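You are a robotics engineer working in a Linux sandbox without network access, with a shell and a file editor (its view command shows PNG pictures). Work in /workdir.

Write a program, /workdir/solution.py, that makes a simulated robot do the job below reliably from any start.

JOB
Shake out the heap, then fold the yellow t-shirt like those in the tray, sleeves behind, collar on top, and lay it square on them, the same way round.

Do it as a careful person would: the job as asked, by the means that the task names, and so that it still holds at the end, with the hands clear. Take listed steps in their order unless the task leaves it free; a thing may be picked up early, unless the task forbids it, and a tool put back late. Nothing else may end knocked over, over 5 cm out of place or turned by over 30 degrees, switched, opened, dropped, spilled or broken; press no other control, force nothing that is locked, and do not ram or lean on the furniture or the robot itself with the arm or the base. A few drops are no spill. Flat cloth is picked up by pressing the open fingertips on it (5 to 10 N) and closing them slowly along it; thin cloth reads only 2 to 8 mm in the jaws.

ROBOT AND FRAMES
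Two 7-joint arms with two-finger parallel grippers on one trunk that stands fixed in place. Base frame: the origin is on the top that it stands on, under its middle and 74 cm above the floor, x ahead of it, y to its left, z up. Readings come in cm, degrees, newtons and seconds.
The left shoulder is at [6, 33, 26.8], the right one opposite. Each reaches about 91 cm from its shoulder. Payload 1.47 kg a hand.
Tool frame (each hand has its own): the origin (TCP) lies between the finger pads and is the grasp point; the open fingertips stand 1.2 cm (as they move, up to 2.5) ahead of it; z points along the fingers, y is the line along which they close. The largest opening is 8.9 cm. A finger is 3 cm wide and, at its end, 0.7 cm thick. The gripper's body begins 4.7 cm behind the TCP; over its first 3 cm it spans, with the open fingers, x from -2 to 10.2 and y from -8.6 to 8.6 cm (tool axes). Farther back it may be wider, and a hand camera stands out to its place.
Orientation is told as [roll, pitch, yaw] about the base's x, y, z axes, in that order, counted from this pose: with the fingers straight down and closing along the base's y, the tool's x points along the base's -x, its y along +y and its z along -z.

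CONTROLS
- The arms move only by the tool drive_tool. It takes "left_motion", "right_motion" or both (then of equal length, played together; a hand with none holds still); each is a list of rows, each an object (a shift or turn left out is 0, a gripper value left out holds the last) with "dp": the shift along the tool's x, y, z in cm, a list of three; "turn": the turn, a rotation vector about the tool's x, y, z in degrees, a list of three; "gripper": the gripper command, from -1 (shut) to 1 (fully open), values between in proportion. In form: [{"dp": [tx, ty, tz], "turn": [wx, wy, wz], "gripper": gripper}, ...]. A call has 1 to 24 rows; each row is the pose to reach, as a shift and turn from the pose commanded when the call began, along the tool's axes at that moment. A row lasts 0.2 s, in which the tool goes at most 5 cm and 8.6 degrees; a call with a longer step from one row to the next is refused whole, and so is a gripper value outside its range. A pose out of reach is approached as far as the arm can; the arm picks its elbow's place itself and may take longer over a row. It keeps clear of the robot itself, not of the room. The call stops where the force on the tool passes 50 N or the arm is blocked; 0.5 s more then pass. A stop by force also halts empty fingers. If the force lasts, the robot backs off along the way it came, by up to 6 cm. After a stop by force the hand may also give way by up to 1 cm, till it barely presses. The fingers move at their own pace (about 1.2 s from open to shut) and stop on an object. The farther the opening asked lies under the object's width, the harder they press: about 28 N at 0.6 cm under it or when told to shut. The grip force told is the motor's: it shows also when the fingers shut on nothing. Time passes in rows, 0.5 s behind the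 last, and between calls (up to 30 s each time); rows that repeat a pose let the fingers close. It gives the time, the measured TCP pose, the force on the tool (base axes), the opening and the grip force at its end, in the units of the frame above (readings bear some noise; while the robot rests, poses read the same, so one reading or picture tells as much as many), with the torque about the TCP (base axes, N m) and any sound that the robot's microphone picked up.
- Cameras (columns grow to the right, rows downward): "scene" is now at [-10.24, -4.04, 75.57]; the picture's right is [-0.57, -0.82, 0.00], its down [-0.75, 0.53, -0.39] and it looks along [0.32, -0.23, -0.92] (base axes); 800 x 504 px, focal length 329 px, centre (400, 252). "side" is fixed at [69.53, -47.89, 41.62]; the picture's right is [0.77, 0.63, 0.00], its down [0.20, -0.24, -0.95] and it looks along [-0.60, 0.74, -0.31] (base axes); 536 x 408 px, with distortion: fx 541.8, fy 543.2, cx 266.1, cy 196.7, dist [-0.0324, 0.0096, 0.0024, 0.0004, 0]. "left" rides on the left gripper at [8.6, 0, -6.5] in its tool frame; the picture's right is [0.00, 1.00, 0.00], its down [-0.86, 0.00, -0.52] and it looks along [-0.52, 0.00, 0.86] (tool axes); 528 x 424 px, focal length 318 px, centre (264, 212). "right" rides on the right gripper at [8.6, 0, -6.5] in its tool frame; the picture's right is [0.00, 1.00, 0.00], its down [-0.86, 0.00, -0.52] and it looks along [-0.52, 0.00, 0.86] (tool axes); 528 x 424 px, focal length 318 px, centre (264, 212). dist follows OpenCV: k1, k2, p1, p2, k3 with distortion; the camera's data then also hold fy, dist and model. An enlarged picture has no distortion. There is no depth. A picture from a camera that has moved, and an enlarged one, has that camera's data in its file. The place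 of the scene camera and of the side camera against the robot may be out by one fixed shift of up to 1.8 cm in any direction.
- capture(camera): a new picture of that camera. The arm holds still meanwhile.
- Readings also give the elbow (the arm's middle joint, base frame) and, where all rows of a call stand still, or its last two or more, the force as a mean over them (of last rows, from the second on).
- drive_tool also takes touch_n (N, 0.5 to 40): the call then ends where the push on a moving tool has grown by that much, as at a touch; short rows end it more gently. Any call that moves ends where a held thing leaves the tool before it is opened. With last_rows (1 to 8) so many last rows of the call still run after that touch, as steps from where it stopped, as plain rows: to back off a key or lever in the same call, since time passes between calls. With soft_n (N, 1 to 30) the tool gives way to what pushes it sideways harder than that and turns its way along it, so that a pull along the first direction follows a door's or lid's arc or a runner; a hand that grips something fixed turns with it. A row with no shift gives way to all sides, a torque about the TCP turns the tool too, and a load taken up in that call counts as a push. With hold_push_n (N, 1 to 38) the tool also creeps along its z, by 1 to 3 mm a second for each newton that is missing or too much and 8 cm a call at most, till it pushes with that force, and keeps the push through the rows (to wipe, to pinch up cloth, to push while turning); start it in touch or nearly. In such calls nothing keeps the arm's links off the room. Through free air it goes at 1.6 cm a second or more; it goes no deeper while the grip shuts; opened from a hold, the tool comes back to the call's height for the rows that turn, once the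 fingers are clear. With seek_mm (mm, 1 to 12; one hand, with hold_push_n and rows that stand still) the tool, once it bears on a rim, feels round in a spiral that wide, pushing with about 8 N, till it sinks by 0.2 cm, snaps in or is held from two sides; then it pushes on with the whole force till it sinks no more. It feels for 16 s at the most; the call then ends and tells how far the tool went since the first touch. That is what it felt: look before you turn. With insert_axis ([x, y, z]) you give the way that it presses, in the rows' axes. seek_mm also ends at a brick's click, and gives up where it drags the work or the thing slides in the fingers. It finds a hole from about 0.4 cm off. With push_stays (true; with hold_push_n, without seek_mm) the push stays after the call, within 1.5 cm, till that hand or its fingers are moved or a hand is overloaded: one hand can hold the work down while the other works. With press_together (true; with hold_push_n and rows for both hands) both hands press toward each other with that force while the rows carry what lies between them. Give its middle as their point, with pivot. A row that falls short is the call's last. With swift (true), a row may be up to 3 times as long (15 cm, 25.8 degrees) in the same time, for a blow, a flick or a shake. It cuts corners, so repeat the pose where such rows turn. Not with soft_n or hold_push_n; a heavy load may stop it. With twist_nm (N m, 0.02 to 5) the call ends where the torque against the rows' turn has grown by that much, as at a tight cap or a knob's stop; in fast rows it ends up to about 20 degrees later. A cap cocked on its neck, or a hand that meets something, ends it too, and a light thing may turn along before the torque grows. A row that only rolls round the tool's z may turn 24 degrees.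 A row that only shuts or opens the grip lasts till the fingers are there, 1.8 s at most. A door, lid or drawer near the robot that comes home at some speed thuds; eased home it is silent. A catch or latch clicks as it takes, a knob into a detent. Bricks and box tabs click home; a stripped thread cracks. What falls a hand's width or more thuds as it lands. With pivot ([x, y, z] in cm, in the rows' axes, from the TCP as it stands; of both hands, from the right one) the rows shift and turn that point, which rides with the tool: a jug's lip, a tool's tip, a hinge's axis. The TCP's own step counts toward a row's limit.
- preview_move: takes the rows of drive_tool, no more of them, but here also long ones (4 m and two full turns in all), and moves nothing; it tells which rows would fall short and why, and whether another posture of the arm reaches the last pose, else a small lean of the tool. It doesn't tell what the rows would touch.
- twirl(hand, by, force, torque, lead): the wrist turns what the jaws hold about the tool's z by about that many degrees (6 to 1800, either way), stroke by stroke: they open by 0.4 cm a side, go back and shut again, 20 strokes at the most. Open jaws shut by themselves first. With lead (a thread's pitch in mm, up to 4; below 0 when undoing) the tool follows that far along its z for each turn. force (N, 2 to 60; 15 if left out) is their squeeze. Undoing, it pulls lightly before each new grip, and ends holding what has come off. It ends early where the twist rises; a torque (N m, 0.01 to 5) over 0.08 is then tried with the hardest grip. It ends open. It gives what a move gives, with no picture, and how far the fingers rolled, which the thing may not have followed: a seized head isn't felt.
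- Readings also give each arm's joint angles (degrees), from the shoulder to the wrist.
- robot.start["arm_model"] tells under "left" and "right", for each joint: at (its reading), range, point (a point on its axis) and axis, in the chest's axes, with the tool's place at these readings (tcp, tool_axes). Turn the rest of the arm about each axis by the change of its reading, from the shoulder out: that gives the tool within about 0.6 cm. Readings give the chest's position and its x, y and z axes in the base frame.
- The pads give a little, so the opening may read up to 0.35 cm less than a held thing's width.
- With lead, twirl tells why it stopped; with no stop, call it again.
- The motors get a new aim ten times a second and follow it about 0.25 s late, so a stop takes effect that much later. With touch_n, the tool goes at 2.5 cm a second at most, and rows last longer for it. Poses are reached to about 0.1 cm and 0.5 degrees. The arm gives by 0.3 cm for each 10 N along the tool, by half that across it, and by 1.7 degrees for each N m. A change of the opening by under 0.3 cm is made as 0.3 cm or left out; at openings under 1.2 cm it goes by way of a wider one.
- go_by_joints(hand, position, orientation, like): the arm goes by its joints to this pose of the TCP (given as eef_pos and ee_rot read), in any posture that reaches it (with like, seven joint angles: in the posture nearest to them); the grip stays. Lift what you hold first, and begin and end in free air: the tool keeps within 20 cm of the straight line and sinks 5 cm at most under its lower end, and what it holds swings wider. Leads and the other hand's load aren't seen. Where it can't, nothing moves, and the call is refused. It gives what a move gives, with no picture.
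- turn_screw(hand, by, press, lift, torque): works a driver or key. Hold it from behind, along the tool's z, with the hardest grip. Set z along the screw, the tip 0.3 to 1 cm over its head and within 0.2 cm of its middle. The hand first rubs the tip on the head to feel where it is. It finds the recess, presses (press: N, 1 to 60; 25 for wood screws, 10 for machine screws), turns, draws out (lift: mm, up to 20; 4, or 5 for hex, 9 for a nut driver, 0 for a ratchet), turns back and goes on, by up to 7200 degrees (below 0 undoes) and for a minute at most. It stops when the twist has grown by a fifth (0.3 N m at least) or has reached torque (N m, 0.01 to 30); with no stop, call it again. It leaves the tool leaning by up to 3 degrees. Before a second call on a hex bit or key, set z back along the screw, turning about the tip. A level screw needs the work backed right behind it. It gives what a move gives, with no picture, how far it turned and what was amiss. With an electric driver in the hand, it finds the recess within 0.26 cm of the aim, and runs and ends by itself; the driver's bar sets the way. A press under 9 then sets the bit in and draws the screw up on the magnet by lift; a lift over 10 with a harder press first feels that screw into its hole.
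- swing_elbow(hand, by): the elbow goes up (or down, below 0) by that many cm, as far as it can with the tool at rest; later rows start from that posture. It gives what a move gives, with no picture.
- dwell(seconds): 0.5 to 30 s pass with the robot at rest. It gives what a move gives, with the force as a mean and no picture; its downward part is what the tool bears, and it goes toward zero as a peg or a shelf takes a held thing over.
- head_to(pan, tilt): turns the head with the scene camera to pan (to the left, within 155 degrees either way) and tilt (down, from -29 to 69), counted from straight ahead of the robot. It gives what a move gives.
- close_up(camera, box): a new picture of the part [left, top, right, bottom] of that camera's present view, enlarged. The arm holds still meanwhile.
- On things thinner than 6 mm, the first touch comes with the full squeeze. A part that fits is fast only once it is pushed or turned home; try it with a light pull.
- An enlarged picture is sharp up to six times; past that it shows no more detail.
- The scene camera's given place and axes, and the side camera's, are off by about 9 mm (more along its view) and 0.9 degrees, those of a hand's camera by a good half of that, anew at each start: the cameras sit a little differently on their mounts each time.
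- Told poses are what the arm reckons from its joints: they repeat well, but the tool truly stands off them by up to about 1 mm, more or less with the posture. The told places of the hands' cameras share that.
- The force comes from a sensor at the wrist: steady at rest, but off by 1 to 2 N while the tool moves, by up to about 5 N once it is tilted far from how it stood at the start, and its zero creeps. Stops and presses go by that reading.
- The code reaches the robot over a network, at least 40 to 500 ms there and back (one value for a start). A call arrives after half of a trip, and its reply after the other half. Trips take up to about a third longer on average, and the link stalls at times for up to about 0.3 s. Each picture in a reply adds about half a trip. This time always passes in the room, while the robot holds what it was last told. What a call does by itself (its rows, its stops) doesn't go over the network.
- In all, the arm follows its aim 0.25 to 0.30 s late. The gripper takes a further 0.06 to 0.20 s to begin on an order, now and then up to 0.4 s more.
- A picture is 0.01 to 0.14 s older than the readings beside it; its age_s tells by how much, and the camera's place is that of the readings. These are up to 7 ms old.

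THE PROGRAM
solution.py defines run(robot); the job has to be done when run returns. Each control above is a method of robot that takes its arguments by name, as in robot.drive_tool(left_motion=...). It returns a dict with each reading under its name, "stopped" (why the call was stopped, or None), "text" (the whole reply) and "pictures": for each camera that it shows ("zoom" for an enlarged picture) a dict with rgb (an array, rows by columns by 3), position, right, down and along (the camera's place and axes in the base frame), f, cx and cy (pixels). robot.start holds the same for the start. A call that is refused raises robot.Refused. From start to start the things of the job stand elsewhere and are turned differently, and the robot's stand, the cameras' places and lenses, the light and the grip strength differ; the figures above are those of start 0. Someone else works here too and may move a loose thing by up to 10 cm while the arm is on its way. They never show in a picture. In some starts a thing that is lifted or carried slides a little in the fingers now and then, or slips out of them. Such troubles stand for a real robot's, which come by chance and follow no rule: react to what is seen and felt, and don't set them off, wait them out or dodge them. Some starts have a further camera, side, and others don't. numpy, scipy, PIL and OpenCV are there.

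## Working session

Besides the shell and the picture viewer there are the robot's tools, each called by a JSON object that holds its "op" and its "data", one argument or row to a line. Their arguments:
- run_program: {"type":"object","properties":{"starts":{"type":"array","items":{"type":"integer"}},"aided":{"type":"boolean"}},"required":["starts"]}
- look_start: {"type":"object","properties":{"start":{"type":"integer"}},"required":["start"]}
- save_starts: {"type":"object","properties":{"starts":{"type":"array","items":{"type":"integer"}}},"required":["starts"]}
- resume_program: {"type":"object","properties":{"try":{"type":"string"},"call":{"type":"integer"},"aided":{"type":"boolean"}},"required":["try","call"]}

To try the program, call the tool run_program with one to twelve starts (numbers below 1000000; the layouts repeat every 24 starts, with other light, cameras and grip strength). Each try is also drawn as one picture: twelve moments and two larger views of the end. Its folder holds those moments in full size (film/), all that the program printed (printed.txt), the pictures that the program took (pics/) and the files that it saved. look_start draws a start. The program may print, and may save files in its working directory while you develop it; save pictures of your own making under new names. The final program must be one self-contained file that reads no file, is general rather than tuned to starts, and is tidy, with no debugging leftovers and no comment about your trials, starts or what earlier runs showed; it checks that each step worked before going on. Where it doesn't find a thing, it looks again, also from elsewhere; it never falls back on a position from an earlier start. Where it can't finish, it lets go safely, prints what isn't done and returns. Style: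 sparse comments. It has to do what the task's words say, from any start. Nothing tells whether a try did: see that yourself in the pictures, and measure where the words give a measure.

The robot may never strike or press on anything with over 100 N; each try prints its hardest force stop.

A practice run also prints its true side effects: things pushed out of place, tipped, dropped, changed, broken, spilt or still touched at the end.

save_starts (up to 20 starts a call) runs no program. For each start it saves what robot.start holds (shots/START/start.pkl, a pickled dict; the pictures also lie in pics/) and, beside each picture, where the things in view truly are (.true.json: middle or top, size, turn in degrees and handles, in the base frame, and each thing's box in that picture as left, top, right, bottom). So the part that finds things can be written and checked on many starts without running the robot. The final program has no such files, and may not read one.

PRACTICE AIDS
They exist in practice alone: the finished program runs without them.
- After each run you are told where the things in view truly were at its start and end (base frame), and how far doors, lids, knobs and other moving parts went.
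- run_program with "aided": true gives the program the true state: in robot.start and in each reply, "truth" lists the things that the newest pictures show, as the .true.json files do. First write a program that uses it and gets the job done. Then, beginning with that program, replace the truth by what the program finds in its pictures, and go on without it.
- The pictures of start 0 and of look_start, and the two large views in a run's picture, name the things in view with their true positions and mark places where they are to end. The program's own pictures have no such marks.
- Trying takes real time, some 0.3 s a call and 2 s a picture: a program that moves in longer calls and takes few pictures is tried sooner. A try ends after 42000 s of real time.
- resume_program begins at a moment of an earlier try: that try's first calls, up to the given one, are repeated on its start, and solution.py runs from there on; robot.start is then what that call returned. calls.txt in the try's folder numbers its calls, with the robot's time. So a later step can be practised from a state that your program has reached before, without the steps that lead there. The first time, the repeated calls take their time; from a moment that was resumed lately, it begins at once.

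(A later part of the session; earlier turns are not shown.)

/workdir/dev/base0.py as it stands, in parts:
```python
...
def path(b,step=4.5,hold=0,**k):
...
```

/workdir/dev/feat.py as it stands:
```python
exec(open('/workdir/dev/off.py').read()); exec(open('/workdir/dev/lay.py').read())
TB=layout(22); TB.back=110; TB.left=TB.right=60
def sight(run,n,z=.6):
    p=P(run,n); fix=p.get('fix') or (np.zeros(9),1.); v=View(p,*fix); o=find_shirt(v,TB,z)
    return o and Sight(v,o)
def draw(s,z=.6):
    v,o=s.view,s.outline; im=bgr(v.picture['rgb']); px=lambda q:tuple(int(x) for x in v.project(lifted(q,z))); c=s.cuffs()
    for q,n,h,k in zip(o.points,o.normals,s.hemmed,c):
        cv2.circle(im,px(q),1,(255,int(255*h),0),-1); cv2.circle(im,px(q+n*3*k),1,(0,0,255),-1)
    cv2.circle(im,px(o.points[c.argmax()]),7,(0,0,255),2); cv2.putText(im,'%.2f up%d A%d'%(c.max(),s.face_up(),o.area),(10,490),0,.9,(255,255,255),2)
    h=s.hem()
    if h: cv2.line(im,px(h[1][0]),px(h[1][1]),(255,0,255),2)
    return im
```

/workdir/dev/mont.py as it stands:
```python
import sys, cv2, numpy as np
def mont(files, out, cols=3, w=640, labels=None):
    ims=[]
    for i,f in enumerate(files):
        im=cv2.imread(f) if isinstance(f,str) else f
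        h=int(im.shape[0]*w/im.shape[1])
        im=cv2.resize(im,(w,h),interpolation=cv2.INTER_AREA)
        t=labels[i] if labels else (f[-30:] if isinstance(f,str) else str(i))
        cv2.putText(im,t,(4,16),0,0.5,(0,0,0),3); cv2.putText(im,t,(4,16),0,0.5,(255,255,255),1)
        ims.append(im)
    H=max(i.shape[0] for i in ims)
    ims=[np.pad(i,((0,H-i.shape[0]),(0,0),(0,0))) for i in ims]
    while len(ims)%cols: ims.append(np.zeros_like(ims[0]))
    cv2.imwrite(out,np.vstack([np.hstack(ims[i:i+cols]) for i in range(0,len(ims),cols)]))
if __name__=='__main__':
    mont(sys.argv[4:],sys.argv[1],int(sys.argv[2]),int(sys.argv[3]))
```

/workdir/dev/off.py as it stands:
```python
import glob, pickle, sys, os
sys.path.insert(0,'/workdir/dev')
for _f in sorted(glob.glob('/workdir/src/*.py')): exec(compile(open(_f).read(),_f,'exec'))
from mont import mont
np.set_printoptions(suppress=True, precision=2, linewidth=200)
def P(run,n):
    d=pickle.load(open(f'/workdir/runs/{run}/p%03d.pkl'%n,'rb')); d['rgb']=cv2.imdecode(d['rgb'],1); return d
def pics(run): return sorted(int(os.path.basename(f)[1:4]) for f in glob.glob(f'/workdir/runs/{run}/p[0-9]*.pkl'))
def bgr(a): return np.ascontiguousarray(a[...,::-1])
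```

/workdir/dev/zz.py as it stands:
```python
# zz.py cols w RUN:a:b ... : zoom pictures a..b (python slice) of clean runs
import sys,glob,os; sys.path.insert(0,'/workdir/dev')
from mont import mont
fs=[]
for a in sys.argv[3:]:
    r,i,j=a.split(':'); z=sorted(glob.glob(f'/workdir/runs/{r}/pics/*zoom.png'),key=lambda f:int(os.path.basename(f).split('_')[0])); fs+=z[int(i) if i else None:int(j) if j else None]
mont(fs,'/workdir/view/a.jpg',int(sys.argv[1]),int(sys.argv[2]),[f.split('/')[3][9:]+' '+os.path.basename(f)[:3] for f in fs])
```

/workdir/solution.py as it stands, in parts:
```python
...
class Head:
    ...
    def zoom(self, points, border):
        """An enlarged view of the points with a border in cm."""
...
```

{"op": "run_program", "data": {
  "starts": [612,613,614,615,616,617,618,619,620,621,670,623]
}}

```text
start 612: the program ran to its end; ended at 334 s after 221 calls; force stops 0; side effects: none; picture: runs/055_start612/film.png
truly, at the start (base frame, cm): yellow t-shirt middle [14.1, -15.7, 3.2], its own corners (two of the hem, then the upper outer ends) [[14.5, -23.6, 0.1], [13.6, -16.4, 0.1], [23.9, -10.8, 0.1], [6.4, -21.2, 0.1]], the middle of its top edge [16.3, -7.3, 0.5], 20% lying open
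truly, at the end (base frame, cm): yellow t-shirt middle [-16.0, -23.7, 6.1], its own corners (two of the hem, then the upper outer ends) [[-25.7, -18.0, 4.7], [-11.9, -16.2, 5.1], [-13.9, -24.1, 6.5], [-17.4, -20.1, 5.2]], the middle of its top edge [-16.6, -12.0, 3.6], 27% lying open; folded green t-shirt middle [-16.1, -24.0, 3.6], turned 5.0 degrees; folded blue t-shirt middle [-16.7, -24.0, 1.5], turned 2.0 degrees; clothes tray middle [-16.4, -24.3, 1.3], turned -86.0 degrees
The shirt is folded and lies on the pile.

start 613: the program ran to its end; ended at 875 s after 570 calls; force stops 0; side effects: none; picture: runs/055_start613/film.png
truly, at the start (base frame, cm): yellow t-shirt middle [14.1, -15.7, 3.2], its own corners (two of the hem, then the upper outer ends) [[14.5, -23.6, 0.1], [13.6, -16.4, 0.1], [23.9, -10.8, 0.1], [6.4, -21.2, 0.1]], the middle of its top edge [16.3, -7.3, 0.5], 20% lying open
truly, at the end (base frame, cm): yellow t-shirt middle [-24.1, -19.3, 6.0], its own corners (two of the hem, then the upper outer ends) [[-30.5, -13.1, 5.1], [-22.5, -10.6, 4.9], [-21.1, -15.4, 5.5], [-22.6, -16.3, 5.4]], the middle of its top edge [-29.1, -8.2, 4.8], 29% lying open; folded green t-shirt middle [-24.4, -18.6, 3.6], turned 20.0 degrees; clothes tray middle [-24.6, -18.9, 1.3], turned -71.0 degrees
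Starting over: the shirt does not lie square on the pile.
Trying again: the cloth is not in the fingers.
The shirt is folded and lies on the pile.

start 614: the program ran to its end; ended at 297 s after 206 calls; force stops 0; side effects: none; picture: runs/055_start614/film.png
truly, at the start (base frame, cm): yellow t-shirt middle [14.1, -15.7, 3.2], its own corners (two of the hem, then the upper outer ends) [[14.5, -23.6, 0.1], [13.6, -16.4, 0.1], [23.9, -10.8, 0.1], [6.4, -21.2, 0.1]], the middle of its top edge [16.3, -7.3, 0.5], 20% lying open
truly, at the end (base frame, cm): yellow t-shirt middle [-17.9, -25.9, 6.0], its own corners (two of the hem, then the upper outer ends) [[-21.0, -18.2, 4.8], [-13.3, -19.2, 5.6], [-11.6, -20.7, 5.8], [-17.5, -19.6, 6.2]], the middle of its top edge [-19.3, -14.3, 4.8], 29% lying open; folded green t-shirt middle [-17.8, -24.9, 3.6], turned 0.0 degrees; folded blue t-shirt middle [-18.1, -25.0, 1.5], turned -2.0 degrees; clothes tray middle [-18.1, -25.1, 1.3], turned -91.0 degrees
The shirt is folded and lies on the pile.

start 615: the program ran to its end; ended at 284 s after 207 calls; force stops 0; side effects: none; picture: runs/055_start615/film.png
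truly, at the start (base frame, cm): yellow t-shirt middle [14.1, -15.7, 3.2], its own corners (two of the hem, then the upper outer ends) [[14.5, -23.6, 0.1], [13.6, -16.4, 0.1], [23.9, -10.8, 0.1], [6.4, -21.2, 0.1]], the middle of its top edge [16.3, -7.3, 0.5], 20% lying open
truly, at the end (base frame, cm): yellow t-shirt middle [-28.3, -24.5, 6.0], its own corners (two of the hem, then the upper outer ends) [[-30.9, -15.4, 5.1], [-25.4, -15.7, 5.3], [-22.7, -19.9, 6.1], [-27.3, -21.6, 5.7]], the middle of its top edge [-28.2, -13.6, 4.8], 27% lying open; folded green t-shirt middle [-28.6, -23.0, 3.6], turned -1.0 degrees; folded blue t-shirt middle [-28.7, -23.1, 1.5], turned -4.0 degrees; clothes tray middle [-28.9, -23.2, 1.3], turned -92.0 degrees
The shirt is folded and lies on the pile.

start 616: the program ran to its end; ended at 328 s after 204 calls; force stops 0; side effects: none; picture: runs/055_start616/film.png
truly, at the start (base frame, cm): yellow t-shirt middle [9.1, -15.7, 3.2], its own corners (two of the hem, then the upper outer ends) [[9.5, -23.6, 0.1], [8.6, -16.4, 0.1], [18.9, -10.8, 0.1], [1.4, -21.2, 0.1]], the middle of its top edge [11.3, -7.3, 0.5], 20% lying open
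truly, at the end (base frame, cm): yellow t-shirt middle [-23.0, -22.7, 6.1], its own corners (two of the hem, then the upper outer ends) [[-24.5, -14.1, 5.2], [-18.0, -15.7, 5.1], [-17.1, -19.7, 6.8], [-25.4, -21.6, 5.5]], the middle of its top edge [-21.8, -10.9, 4.8], 27% lying open; folded green t-shirt middle [-23.1, -21.0, 3.6], turned -10.0 degrees; folded blue t-shirt middle [-23.0, -21.2, 1.5], turned -12.0 degrees; clothes tray middle [-23.4, -21.2, 1.3], turned -101.0 degrees
The shirt is folded and lies on the pile.

start 617: the program ran to its end; ended at 400 s after 204 calls; force stops 0; side effects: none; picture: runs/055_start617/film.png
truly, at the start (base frame, cm): yellow t-shirt middle [14.1, -15.7, 3.2], its own corners (two of the hem, then the upper outer ends) [[14.5, -23.6, 0.1], [13.6, -16.4, 0.1], [23.9, -10.8, 0.1], [6.4, -21.2, 0.1]], the middle of its top edge [16.3, -7.3, 0.5], 20% lying open
truly, at the end (base frame, cm): yellow t-shirt middle [-24.2, -21.8, 5.9], its own corners (two of the hem, then the upper outer ends) [[-33.6, -18.5, 5.4], [-25.3, -13.3, 4.9], [-23.8, -20.7, 5.9], [-26.6, -17.3, 5.2]], the middle of its top edge [-30.3, -11.5, 4.8], 29% lying open; folded green t-shirt middle [-24.0, -19.7, 3.6], turned 27.0 degrees; folded blue t-shirt middle [-23.9, -20.1, 1.5], turned 25.0 degrees; clothes tray middle [-24.2, -20.1, 1.3], turned -64.0 degrees
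The shirt is folded and lies on the pile.

start 618: the program ran to its end; ended at 284 s after 158 calls; force stops 0; side effects: none; picture: runs/055_start618/film.png
truly, at the start (base frame, cm): yellow t-shirt middle [40.7, 9.1, 3.2], its own corners (two of the hem, then the upper outer ends) [[48.6, 9.5, 0.1], [41.4, 8.6, 0.1], [35.8, 18.9, 0.1], [46.2, 1.4, 0.1]], the middle of its top edge [32.3, 11.3, 0.5], 20% lying open; folded green t-shirt middle [43.8, -33.1, 3.6], turned 81.0 degrees
truly, at the end (base frame, cm): yellow t-shirt middle [45.4, -33.2, 5.9], its own corners (two of the hem, then the upper outer ends) [[36.5, -36.9, 4.9], [38.4, -26.0, 5.0], [40.9, -32.6, 6.0], [41.8, -38.2, 5.6]], the middle of its top edge [33.7, -31.6, 4.8], 30% lying open; folded green t-shirt middle [43.8, -33.1, 3.6], turned 81.0 degrees; folded blue t-shirt middle [44.0, -32.9, 1.5], turned 78.0 degrees; clothes tray middle [44.0, -33.4, 1.3], turned -11.0 degrees
The shirt is folded and lies on the pile.

start 619: the program ran to its end; ended at 308 s after 206 calls; force stops 0; side effects: none; picture: runs/055_start619/film.png
truly, at the start (base frame, cm): yellow t-shirt middle [19.1, -15.7, 3.2], its own corners (two of the hem, then the upper outer ends) [[19.5, -23.6, 0.1], [18.6, -16.4, 0.1], [28.9, -10.8, 0.1], [11.4, -21.2, 0.1]], the middle of its top edge [21.3, -7.3, 0.5], 20% lying open
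truly, at the end (base frame, cm): yellow t-shirt middle [-22.9, -18.2, 6.0], its own corners (two of the hem, then the upper outer ends) [[-31.1, -12.8, 5.1], [-21.7, -9.5, 5.2], [-20.8, -13.4, 5.8], [-25.0, -13.9, 5.2]], the middle of its top edge [-26.4, -6.9, 4.8], 29% lying open; folded green t-shirt middle [-22.9, -16.7, 3.6], turned 19.0 degrees; folded blue t-shirt middle [-23.4, -16.9, 1.5], turned 17.0 degrees; clothes tray middle [-23.1, -17.1, 1.3], turned -72.0 degrees
The shirt is folded and lies on the pile.

start 620: the program ran to its end; ended at 251 s after 160 calls; force stops 0; side effects: none; picture: runs/055_start620/film.png
truly, at the start (base frame, cm): yellow t-shirt middle [41.3, 10.9, 3.2], its own corners (two of the hem, then the upper outer ends) [[33.4, 10.5, 0.1], [40.6, 11.4, 0.1], [46.2, 1.1, 0.1], [35.8, 18.6, 0.1]], the middle of its top edge [49.7, 8.7, 0.5], 21% lying open; folded green t-shirt middle [40.1, -29.8, 3.6], turned 111.0 degrees
truly, at the end (base frame, cm): yellow t-shirt middle [41.1, -30.1, 6.0], its own corners (two of the hem, then the upper outer ends) [[35.7, -35.8, 5.3], [32.6, -29.3, 5.0], [38.8, -32.7, 5.9], [40.4, -33.4, 6.0]], the middle of its top edge [30.1, -36.2, 4.6], 29% lying open; folded green t-shirt middle [40.1, -29.8, 3.6], turned 111.0 degrees; folded blue t-shirt middle [40.3, -30.2, 1.5], turned 109.0 degrees; clothes tray middle [40.5, -30.0, 1.3], turned 20.0 degrees
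The shirt is folded and lies on the pile.

start 621: the program ran to its end; ended at 328 s after 202 calls; force stops 0; side effects: none; picture: runs/055_start621/film.png
truly, at the start (base frame, cm): yellow t-shirt middle [14.1, -15.7, 3.2], its own corners (two of the hem, then the upper outer ends) [[14.5, -23.6, 0.1], [13.6, -16.4, 0.1], [23.9, -10.8, 0.1], [6.4, -21.2, 0.1]], the middle of its top edge [16.3, -7.3, 0.5], 20% lying open
truly, at the end (base frame, cm): yellow t-shirt middle [-21.6, -21.0, 6.0], its own corners (two of the hem, then the upper outer ends) [[-25.7, -13.7, 5.3], [-21.4, -11.4, 5.6], [-17.7, -17.9, 5.7], [-24.4, -19.5, 5.5]], the middle of its top edge [-24.0, -10.7, 4.8], 25% lying open; folded green t-shirt middle [-22.2, -19.8, 3.6], turned 12.0 degrees; folded blue t-shirt middle [-23.1, -19.9, 1.5], turned 10.0 degrees; clothes tray middle [-22.4, -20.2, 1.3], turned -79.0 degrees
The shirt is folded and lies on the pile.

start 670: the program ran to its end; ended at 310 s after 195 calls; force stops 0; side effects: none; picture: runs/055_start670/film.png
truly, at the start (base frame, cm): yellow t-shirt middle [59.1, -20.7, 3.2], its own corners (two of the hem, then the upper outer ends) [[59.5, -28.6, 0.1], [58.6, -21.4, 0.1], [68.9, -15.8, 0.1], [51.4, -26.2, 0.1]], the middle of its top edge [61.3, -12.3, 0.5], 20% lying open; folded green t-shirt middle [31.4, -22.1, 3.6], turned 14.0 degrees; folded blue t-shirt middle [30.5, -22.2, 1.5], turned 11.0 degrees; clothes tray middle [31.2, -22.4, 1.3], turned -78.0 degrees
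truly, at the end (base frame, cm): yellow t-shirt middle [31.3, -23.4, 6.2], its own corners (two of the hem, then the upper outer ends) [[23.6, -17.0, 4.9], [31.7, -14.7, 4.9], [28.9, -20.9, 5.2], [24.1, -20.4, 6.3]], the middle of its top edge [29.7, -12.3, 4.8], 27% lying open; folded green t-shirt middle [31.4, -22.1, 3.6], turned 14.0 degrees; folded blue t-shirt middle [30.5, -22.2, 1.5], turned 11.0 degrees; clothes tray middle [31.2, -22.4, 1.3], turned -78.0 degrees
The shirt is folded and lies on the pile.

start 623: the program ran to its end; ended at 305 s after 216 calls; force stops 0; side effects: none; picture: runs/055_start623/film.png
truly, at the start (base frame, cm): yellow t-shirt middle [14.1, -15.7, 3.2], its own corners (two of the hem, then the upper outer ends) [[14.5, -23.6, 0.1], [13.6, -16.4, 0.1], [23.9, -10.8, 0.1], [6.4, -21.2, 0.1]], the middle of its top edge [16.3, -7.3, 0.5], 20% lying open
truly, at the end (base frame, cm): yellow t-shirt middle [-28.7, -20.3, 6.0], its own corners (two of the hem, then the upper outer ends) [[-35.4, -15.1, 5.1], [-28.5, -10.4, 5.3], [-27.6, -17.7, 6.1], [-33.2, -17.5, 5.6]], the middle of its top edge [-33.9, -9.6, 4.8], 28% lying open; folded green t-shirt middle [-28.8, -19.2, 3.6], turned 27.0 degrees; folded blue t-shirt middle [-28.7, -19.6, 1.5], turned 24.0 degrees; clothes tray middle [-28.9, -19.6, 1.3], turned -65.0 degrees
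Trying again: the cloth is not in the fingers.
The shirt is folded and lies on the pile.
```

```bash
cd /workdir && python3 dev/end.py 055 | grep -v ^packet
```

```text
055_start612 edges [ 0.6 -1.7  0.5  1.7] skew -0.5 size [19.7 22.3] pile [18.6 22.4] fill 0.84 jut 0.9
055_start613 edges [ 0.5 -0.6 -0.2  1.5] skew 0.9 size [19.3 23.6] pile [19.1 22.8] fill 0.88 jut 0.4
055_start614 edges [ 1.2 -0.9 -0.2  1. ] skew 3.0 size [19.8 22.7] pile [18.7 22.8] fill 0.87 jut 0.4
055_start615 edges [ 0.1 -0.3  0.1 -0.4] skew -1.3 size [19.3 22.6] pile [19.2 23.1] fill 0.85 jut 1.2
055_start616 edges [-0.5  0.1  0.1  0.6] skew 1.3 size [18.7 23.7] pile [19.1 23.2] fill 0.87 jut 0.4
055_start617 edges [ 0.8  0.5 -0.9  0.7] skew 3.0 size [19.2 23.5] pile [19.1 22.9] fill 0.88 jut 0.4
055_start618 edges [-0.2 -0.5  1.2  0.2] skew 1.2 size [21.  23.3] pile [19.9 23.9] fill 0.85 jut 1.3
055_start619 edges [ 1.7  0.5 -0.4  0.5] skew 6.3 size [19.5 24.4] pile [18.8 22.8] fill 0.84 jut 0.7
055_start620 edges [ 0.4 -0.7 -0.7  1.4] skew 1.9 size [18.7 23.7] pile [19.2 23. ] fill 0.88 jut 0.6
055_start621 edges [-0.7 -0.5 -0.4 -0.8] skew 1.5 size [18.1 21.7] pile [19.2 23.2] fill 0.91 jut 0.4
055_start623 edges [ 0.4 -0.3 -0.7  0.9] skew 3.8 size [18.6 23.8] pile [19.4 23. ] fill 0.89 jut 0.6
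055_start670 edges [ 1.  -0.9 -0.4  0.2] skew -0.9 size [19.6 22.3] pile [19.  23.1] fill 0.87 jut 0.5
```

View /workdir/view/a.jpg

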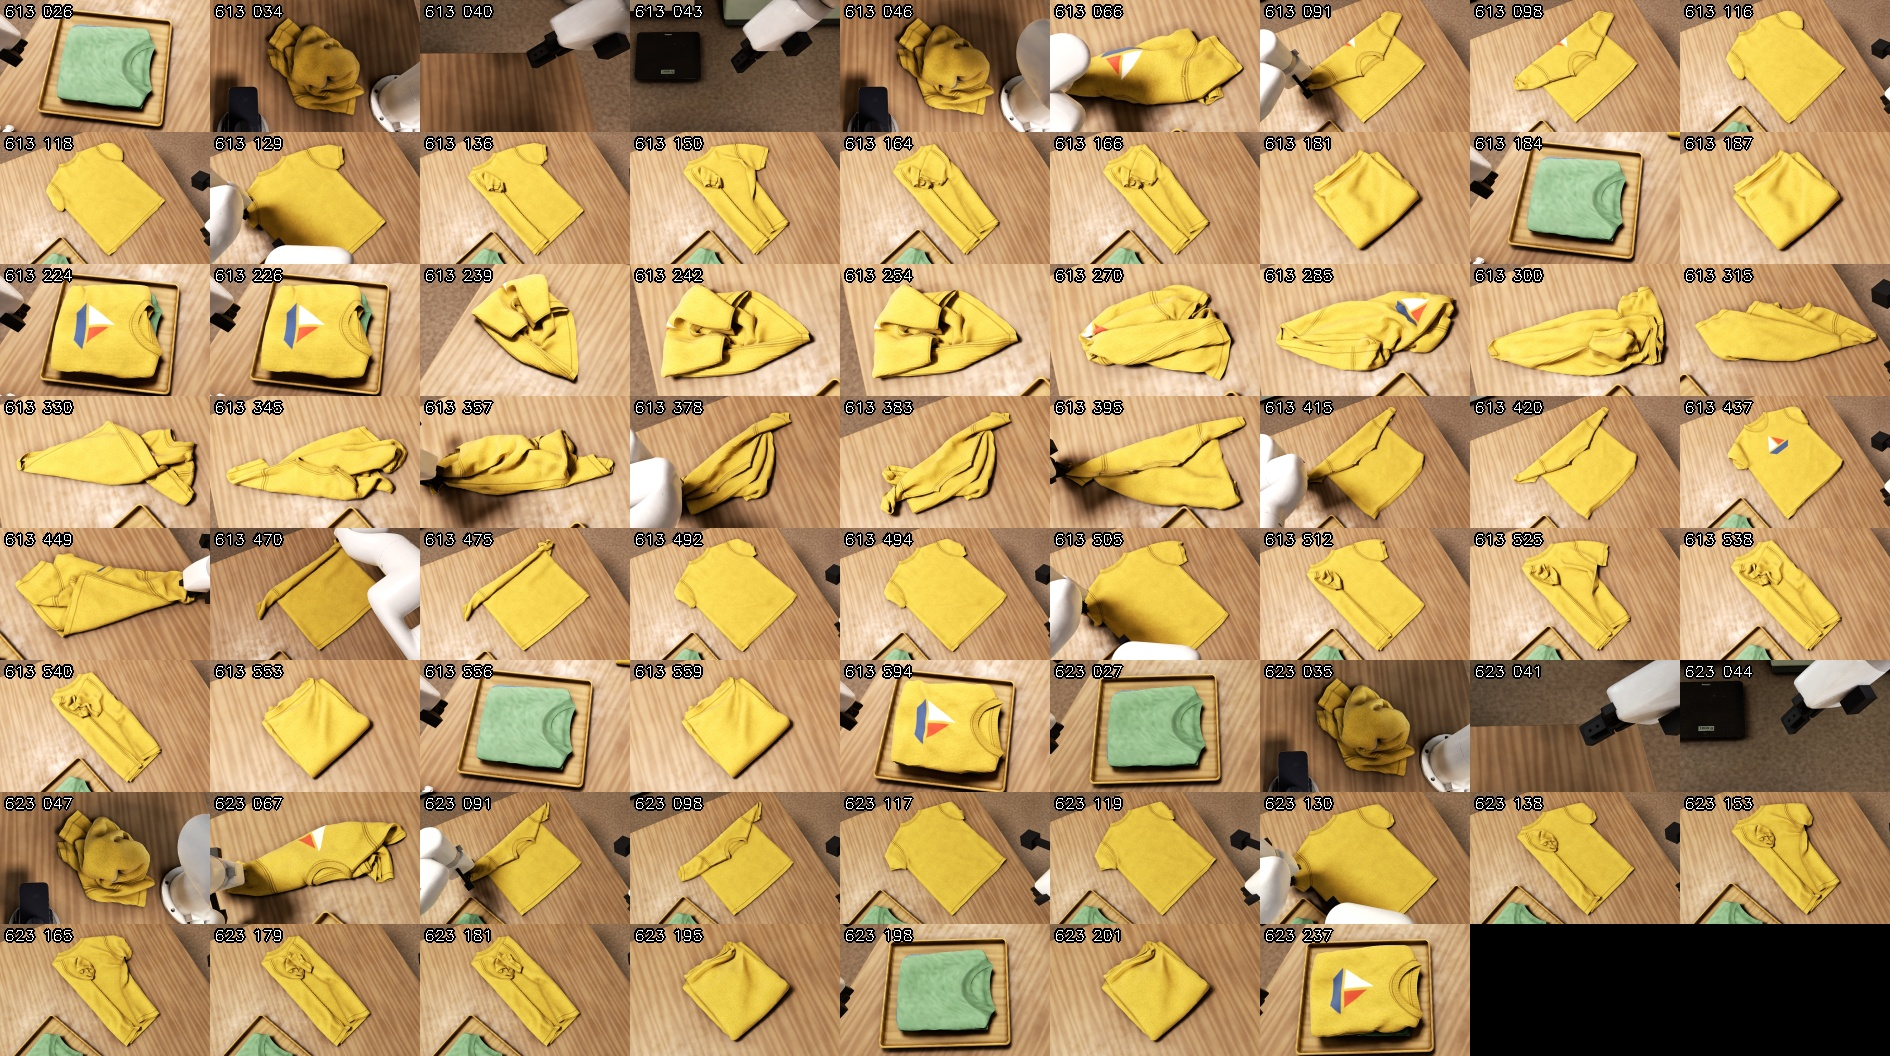

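```bash
cd /workdir && cmp <(cat dev/src_v11/*.py | grep -v "# DEV") solution.py && echo same-as-v11; python3 - <<'E'
import sys,glob,os; sys.path.insert(0,'/workdir/dev')
from mont import mont
fs=[]
for s in (619,620):
    z=sorted(glob.glob(f'runs/055_start{s}/pics/*zoom.png'),key=lambda f:int(os.path.basename(f).split('_')[0])); fs+=[z[-5],z[-2],z[-1]]
mont(fs,'/workdir/view/b.jpg',3,640,[f.split('/')[1][9:]+' '+os.path.basename(f)[:3] for f in fs])
E
python3 dev/zz.py 9 210 055_start613:5: 055_start623:5:; grep -il "thud" runs/055_*/calls.txt runs/055_*/printed.txt 2>/dev/null; head -c 500 runs/055_start623/calls.txt
```

```text
same-as-v11
1 3.8 s drive_tool
2 5.3 s go_by_joints
3 6.5 s head_to
4 6.6 s capture
5 6.7 s capture
6 9.7 s head_to
7 9.7 s capture
8 9.9 s close_up
9 13.8 s drive_tool
10 16.1 s go_by_joints
11 19.5 s go_by_joints
12 21.3 s drive_tool
13 21.4 s capture
14 21.5 s close_up
15 21.7 s close_up
16 23.8 s drive_tool
17 23.9 s capture
18 24.0 s close_up
19 24.2 s close_up
20 26.2 s drive_tool
21 26.2 s capture
22 31.0 s head_to
23 31.1 s capture
24 31.2 s close_up
25 37.3 s head_to
26 37.4 s capture
27 42.1 s hea
```

View /workdir/view/b.jpg

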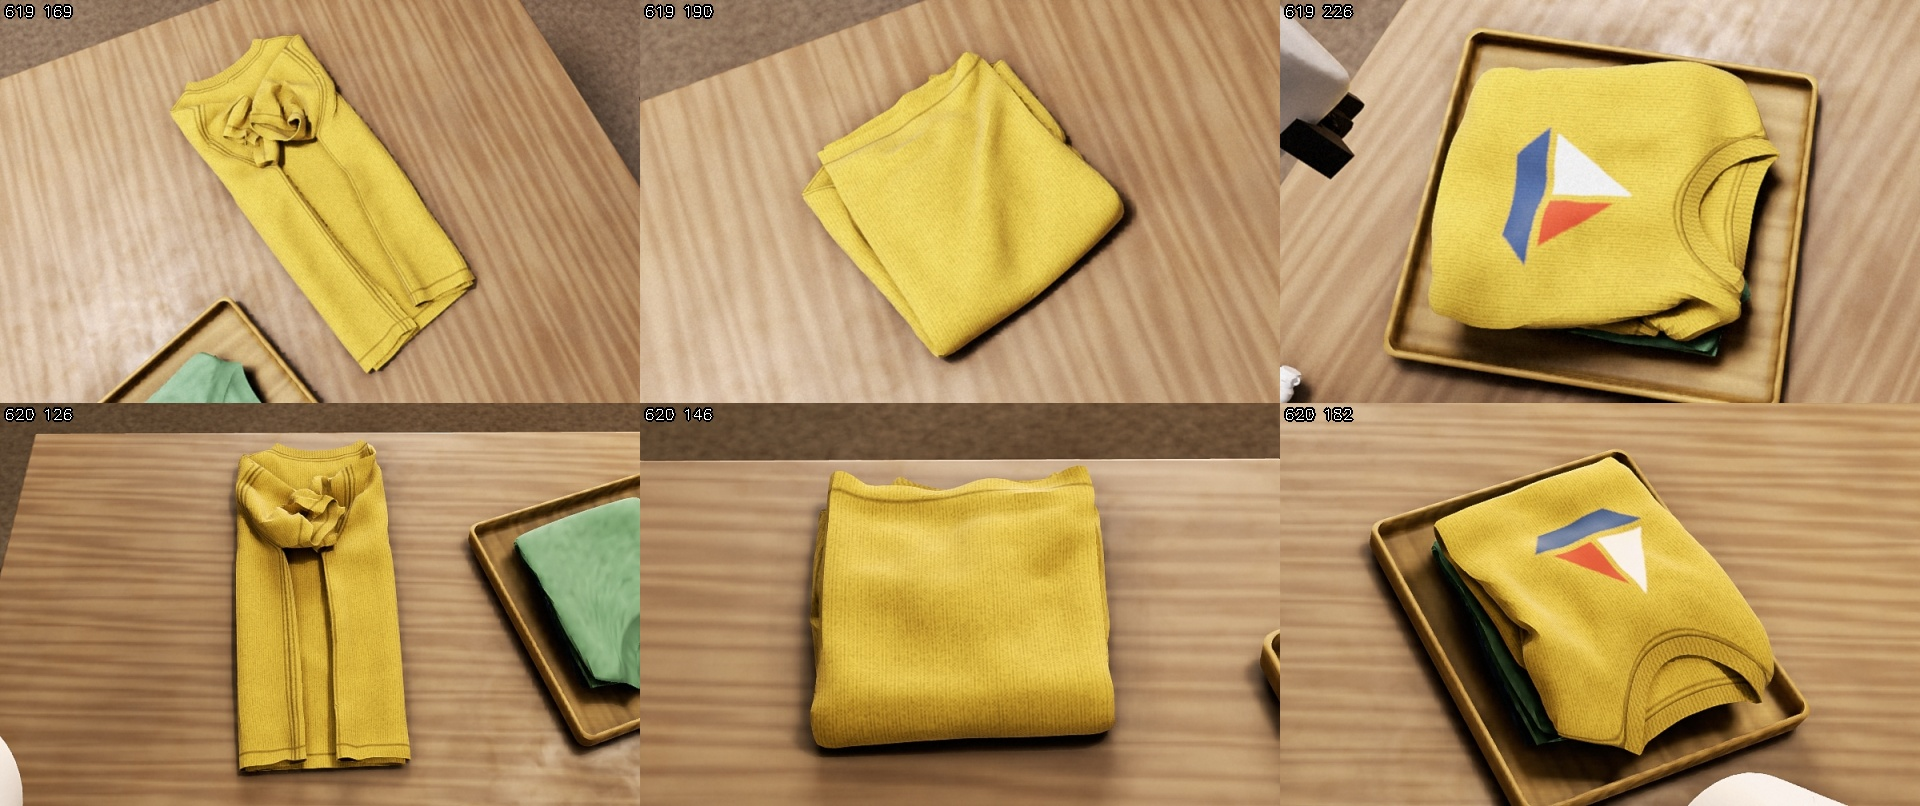

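View /workdir/view/a.jpg

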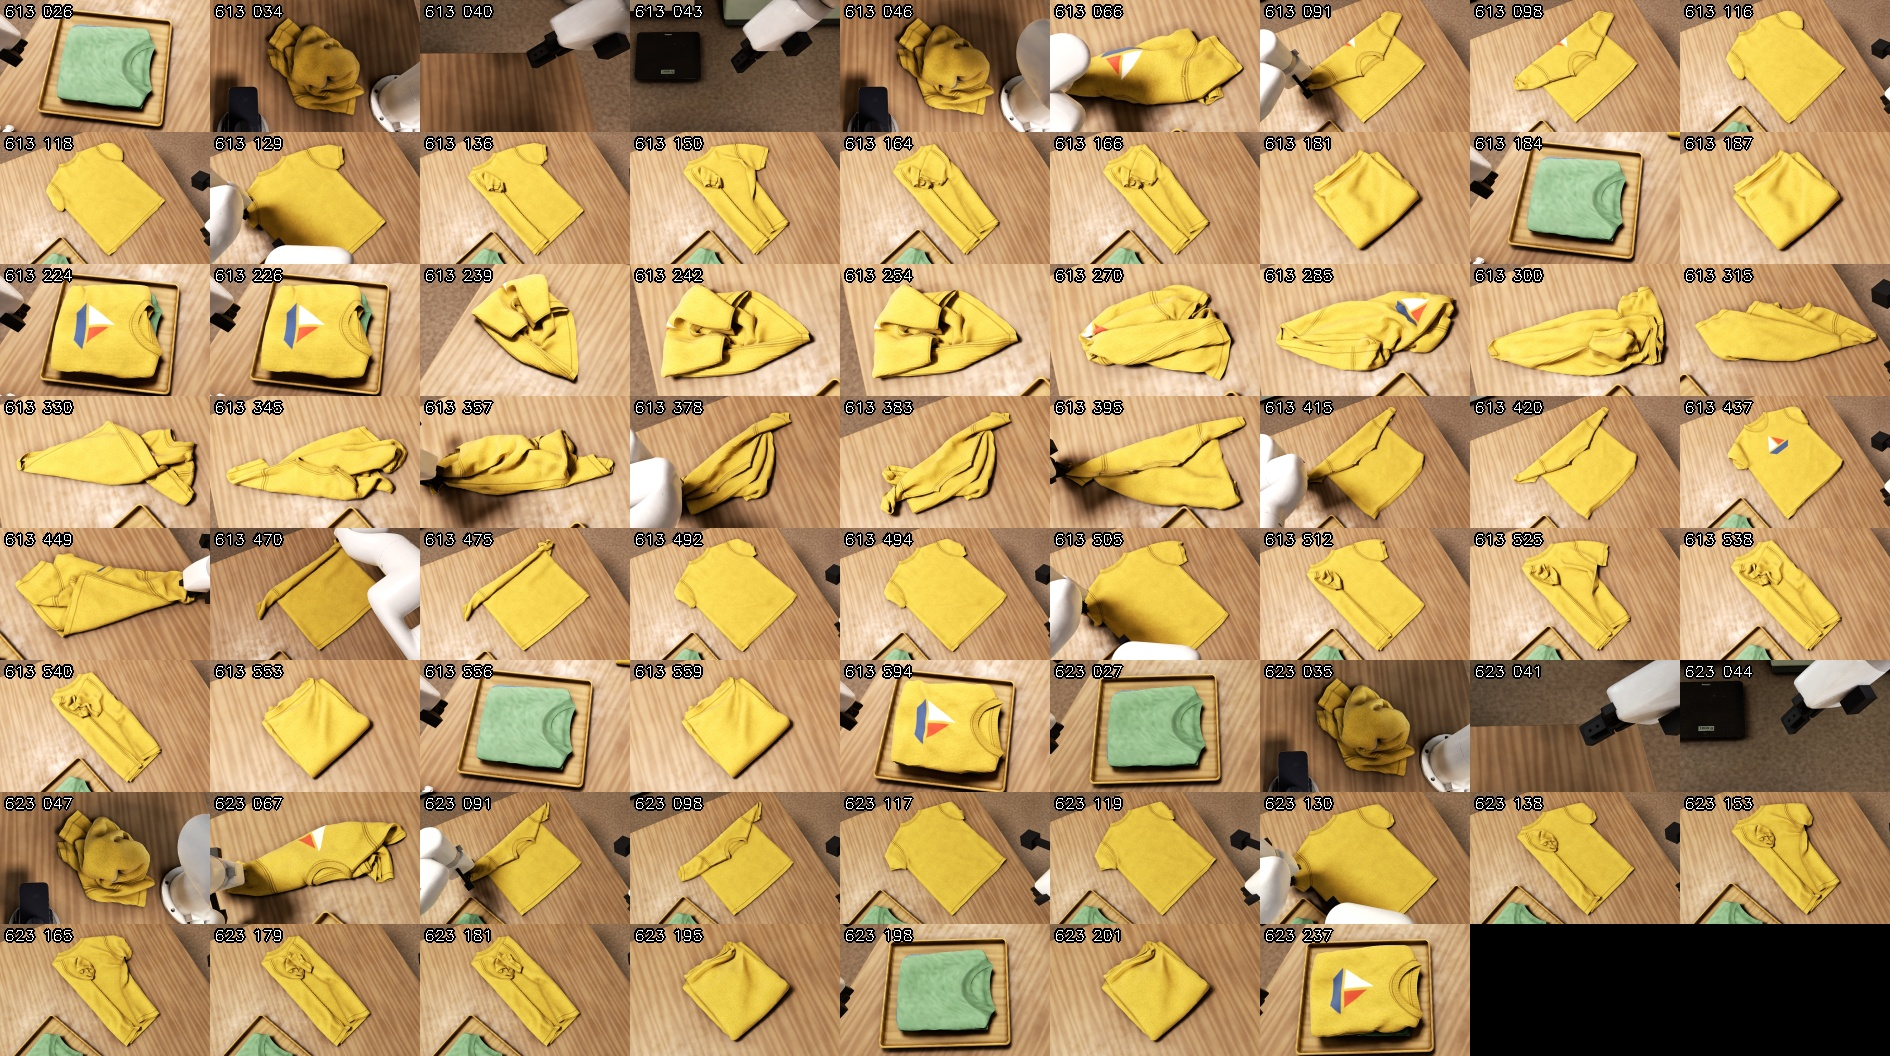

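```bash
cd /workdir && tail -42 runs/055_start619/calls.txt | head -18; cat dev/rs.py | head -40; grep -n "STAGE stack" -A42 runs/053_start580/log.txt | grep -v "  T " | cut -c1-220 | tail -30
```

```text
165 241.1 s go_by_joints
166 241.2 s capture
167 241.5 s close_up
168 246.3 s head_to
169 246.5 s capture
170 246.7 s close_up
171 251.5 s head_to
172 251.7 s capture
173 251.9 s close_up
174 252.3 s preview_move
175 254.9 s drive_tool
176 255.8 s go_by_joints
177 256.0 s capture
178 257.1 s drive_tool
179 257.2 s capture
180 259.4 s drive_tool
181 262.3 s drive_tool
182 265.8 s drive_tool
# rs.py run:call:stage ... -> dev/_rs.py, the state to resume from
exec(open('/workdir/dev/off.py').read())
import re
num=lambda s:[float(x) for x in re.findall(r'-?\d+\.?\d*',s)]
R=[]
for a in sys.argv[1:]:
    r,n,stage=a.split(':'); n=int(n); log=open(f'/workdir/runs/{r}/log.txt').read()
    k=max(k for k in pics(r) if k<=n); p=P(r,k); i=log.find('\n#%d '%(n+1)); pre=log[:i] if i>0 else log
    last=lambda w:num(re.findall(r'\n(?:%s) (.*)'%w,pre)[-1])
    t=last('table'); t=t[1:] if len(t)==8 else t
    try: shirt=last('fit|flat|packet')[:3]
    except IndexError: shirt=None
    R.append(dict(run=r,n=n,stage=stage,f=float(p['f']),cor=p['fix'][0].tolist(),gains=p['fix'][1].tolist(),table=t[:4],place=t[4:],pile=last('pile'),shirt=shirt))
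open('/workdir/dev/_rs.py','w').write('RS=%r\n'%R+'''
def experiment(robot):
    f=list(robot.start['pictures'].values())[0]['f']; r=min(RS,key=lambda r:abs(r['f']-f)); print('RESUME',r['run'],r['n'],VAR)
    robot.n=r['n']; robot.start=robot.dwell(seconds=.5); J=Job(robot); J.head.correction=np.array(r['cor']); J.head.gains=np.array(r['gains'])
    T=J.table=Table.__new__(Table); T.front,T.back,T.left,T.right=r['table']; p=T.pile=Packet.__new__(Packet); p.frame=Frame(r['pile'][:2],r['pile'][2]); p.size=np.array(r['pile'][3:5])
    J.behind=bool(p.frame.origin[0]<5); J.sighted={True,False}; J.ground=Ground(T,J.behind); J.spreading,J.folding=J.ground.folding_places()
    print("\\npile",p.frame.origin,p.frame.angle,p.size); print("table",*r['table'],"place",J.folding.origin,J.folding.angle)
    if r['shirt']: J.shirt=Frame(r['shirt'][:2],r['shirt'][2]); J.shaken=True
    def sk(stage):
        if stage.__name__==r['stage']: globals()['skip']=lambda s:False; return False
        return True
    globals()['skip']=sk; J.survey=lambda:True; VAR['r']=r
    try: custom(J) if 'custom' in globals() else J.work()
    except KeyboardInterrupt: print('TIME')
    finish(robot)
''')
392-SEE
393-packet [-59.9   5. ] 198.65184049308587 [18.9 21.3] 0.9115977273651221 0.29934519475027344
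394-#173 preview_move [23] {} T1561 t None  every row is in reach
395-take margin 1.7545218971199574 {'r': array([-48. ,   1. ,   2.8, 108.7,  13. , -13.6,   6.2]), 'l': array([ -52.6,   14.9,    2.8, -251.3,    2.1,   18.7,    6.2])}
396-#174 drive_tool [7] {'swift': True} T1563 t 298.5  
397-     l [-52.41, 14.22, 13.85] [-7.9, -0.2, -71.3] [-0.1, 0.6, -0.4] 6.24 0.1 [152  27  12  98  -8  48 -84]
398-     r [-48.08, 0.68, 13.61] [0.8, 26.4, -71.4] [1.1, 0.4, 1.0] 6.2 0.1 [150  27   2 103 -34  36  69]
399-#175 capture [] {'camera': 'scene'} T1564 t None  
400-#176 drive_tool [1] {'swift': True} T1572 t 301.1  
401-     l [-52.44, 14.33, 6.58] [-8.1, 0.1, -71.3] [-0.2, 0.4, -0.7] 6.24 0.1 [153  34  10 101  -9  38 -83]
402-     r [-48.21, 0.65, 6.45] [0.7, 26.4, -71.4] [1.2, 0.1, 0.6] 6.2 0.0 [152  34  -1 103 -40  28  76]
403-#177 capture [] {'camera': 'scene'} T1572 t None  
404-#178 drive_tool [4] {'touch_n': 12} T1607 t 305.1  
405-     l [-52.64, 14.86, 2.82] [-7.8, -17.1, -71.3] [-0.3, 0.6, 1.2] 6.24 0.2 [162  40   6  98 -34  42 -61]
406-     r [-47.9, 1.04, 2.87] [-7.6, 17.3, -71.3] [0.1, 0.4, 2.9] 6.2 1.0 [138  39  10 104 -29  22  61]
408-#179 drive_tool [8] {'hold_push_n': 6} T1658 t 307.9  
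409-     l [-55.62, 13.98, 3.09] [-7.9, -17.2, -71.2] [2.3, 0.5, 6.9] 0.92 28.3 [162  44   7  88 -33  46 -63]
410-     r [-50.83, 0.09, 3.3] [-7.8, 17.5, -71.7] [2.5, 1.8, 7.0] 0.76 25.0 [141  41  10  98 -28  25  63]
412-widths [0.76, 0.92]
413-stack end [array([-14.5, -20.4,   8.9, 204.8,   6.4,   6.4,   0. ]), array([ -28.6,  -24.9,    8.3, -155.2,  -36.4,   21. ,    0. ])]
414-#180 drive_tool [15] {} T1750 t 312.7  
415-     l [-63.32, 7.22, 31.06] [-32.4, 3.1, -55.5] [-0.1, 0.1, -0.2] 0.84 25.4 [150  31  16  74 -20  44 -63]
416-     r [-56.33, -5.22, 31.07] [-2.1, 26.7, -55.0] [0.7, 0.2, -0.5] 0.76 23.8 [144  25  21  81 -27  55  47]
418-#181 drive_tool [14] {} T1819 t 316.6  
419-     l [-35.48, -7.72, 31.9] [0.1, 0.1, 24.6] [0.5, 0.9, -0.7] 0.84 25.1 [136  22  -1  74   0  84 -20]
420-     r [-21.98, -2.91, 31.15] [33.2, 27.6, 24.9] [0.0, 1.2, -0.5] 0.72 23.4 [159 -45 -30 155 -15  26 -56]
422-#182 drive_tool [16] {} T1911 t 321.0  
423-     l [-28.54, -24.82, 8.44] [-33.2, -27.2, 25.2] [2.8, 2.4, 0.6] 0.8 24.3 [144  62 -20  56 -24  75 -22]
424-     r [-14.53, -20.25, 8.99] [-3.0, 8.4, 24.5] [-1.0, 1.1, 2.6] 0.72 23.4 [164 -39 -29 173 -14  41 -54]
426-#183 preview_move [5] {} T1922 t None  every row is in reach
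```

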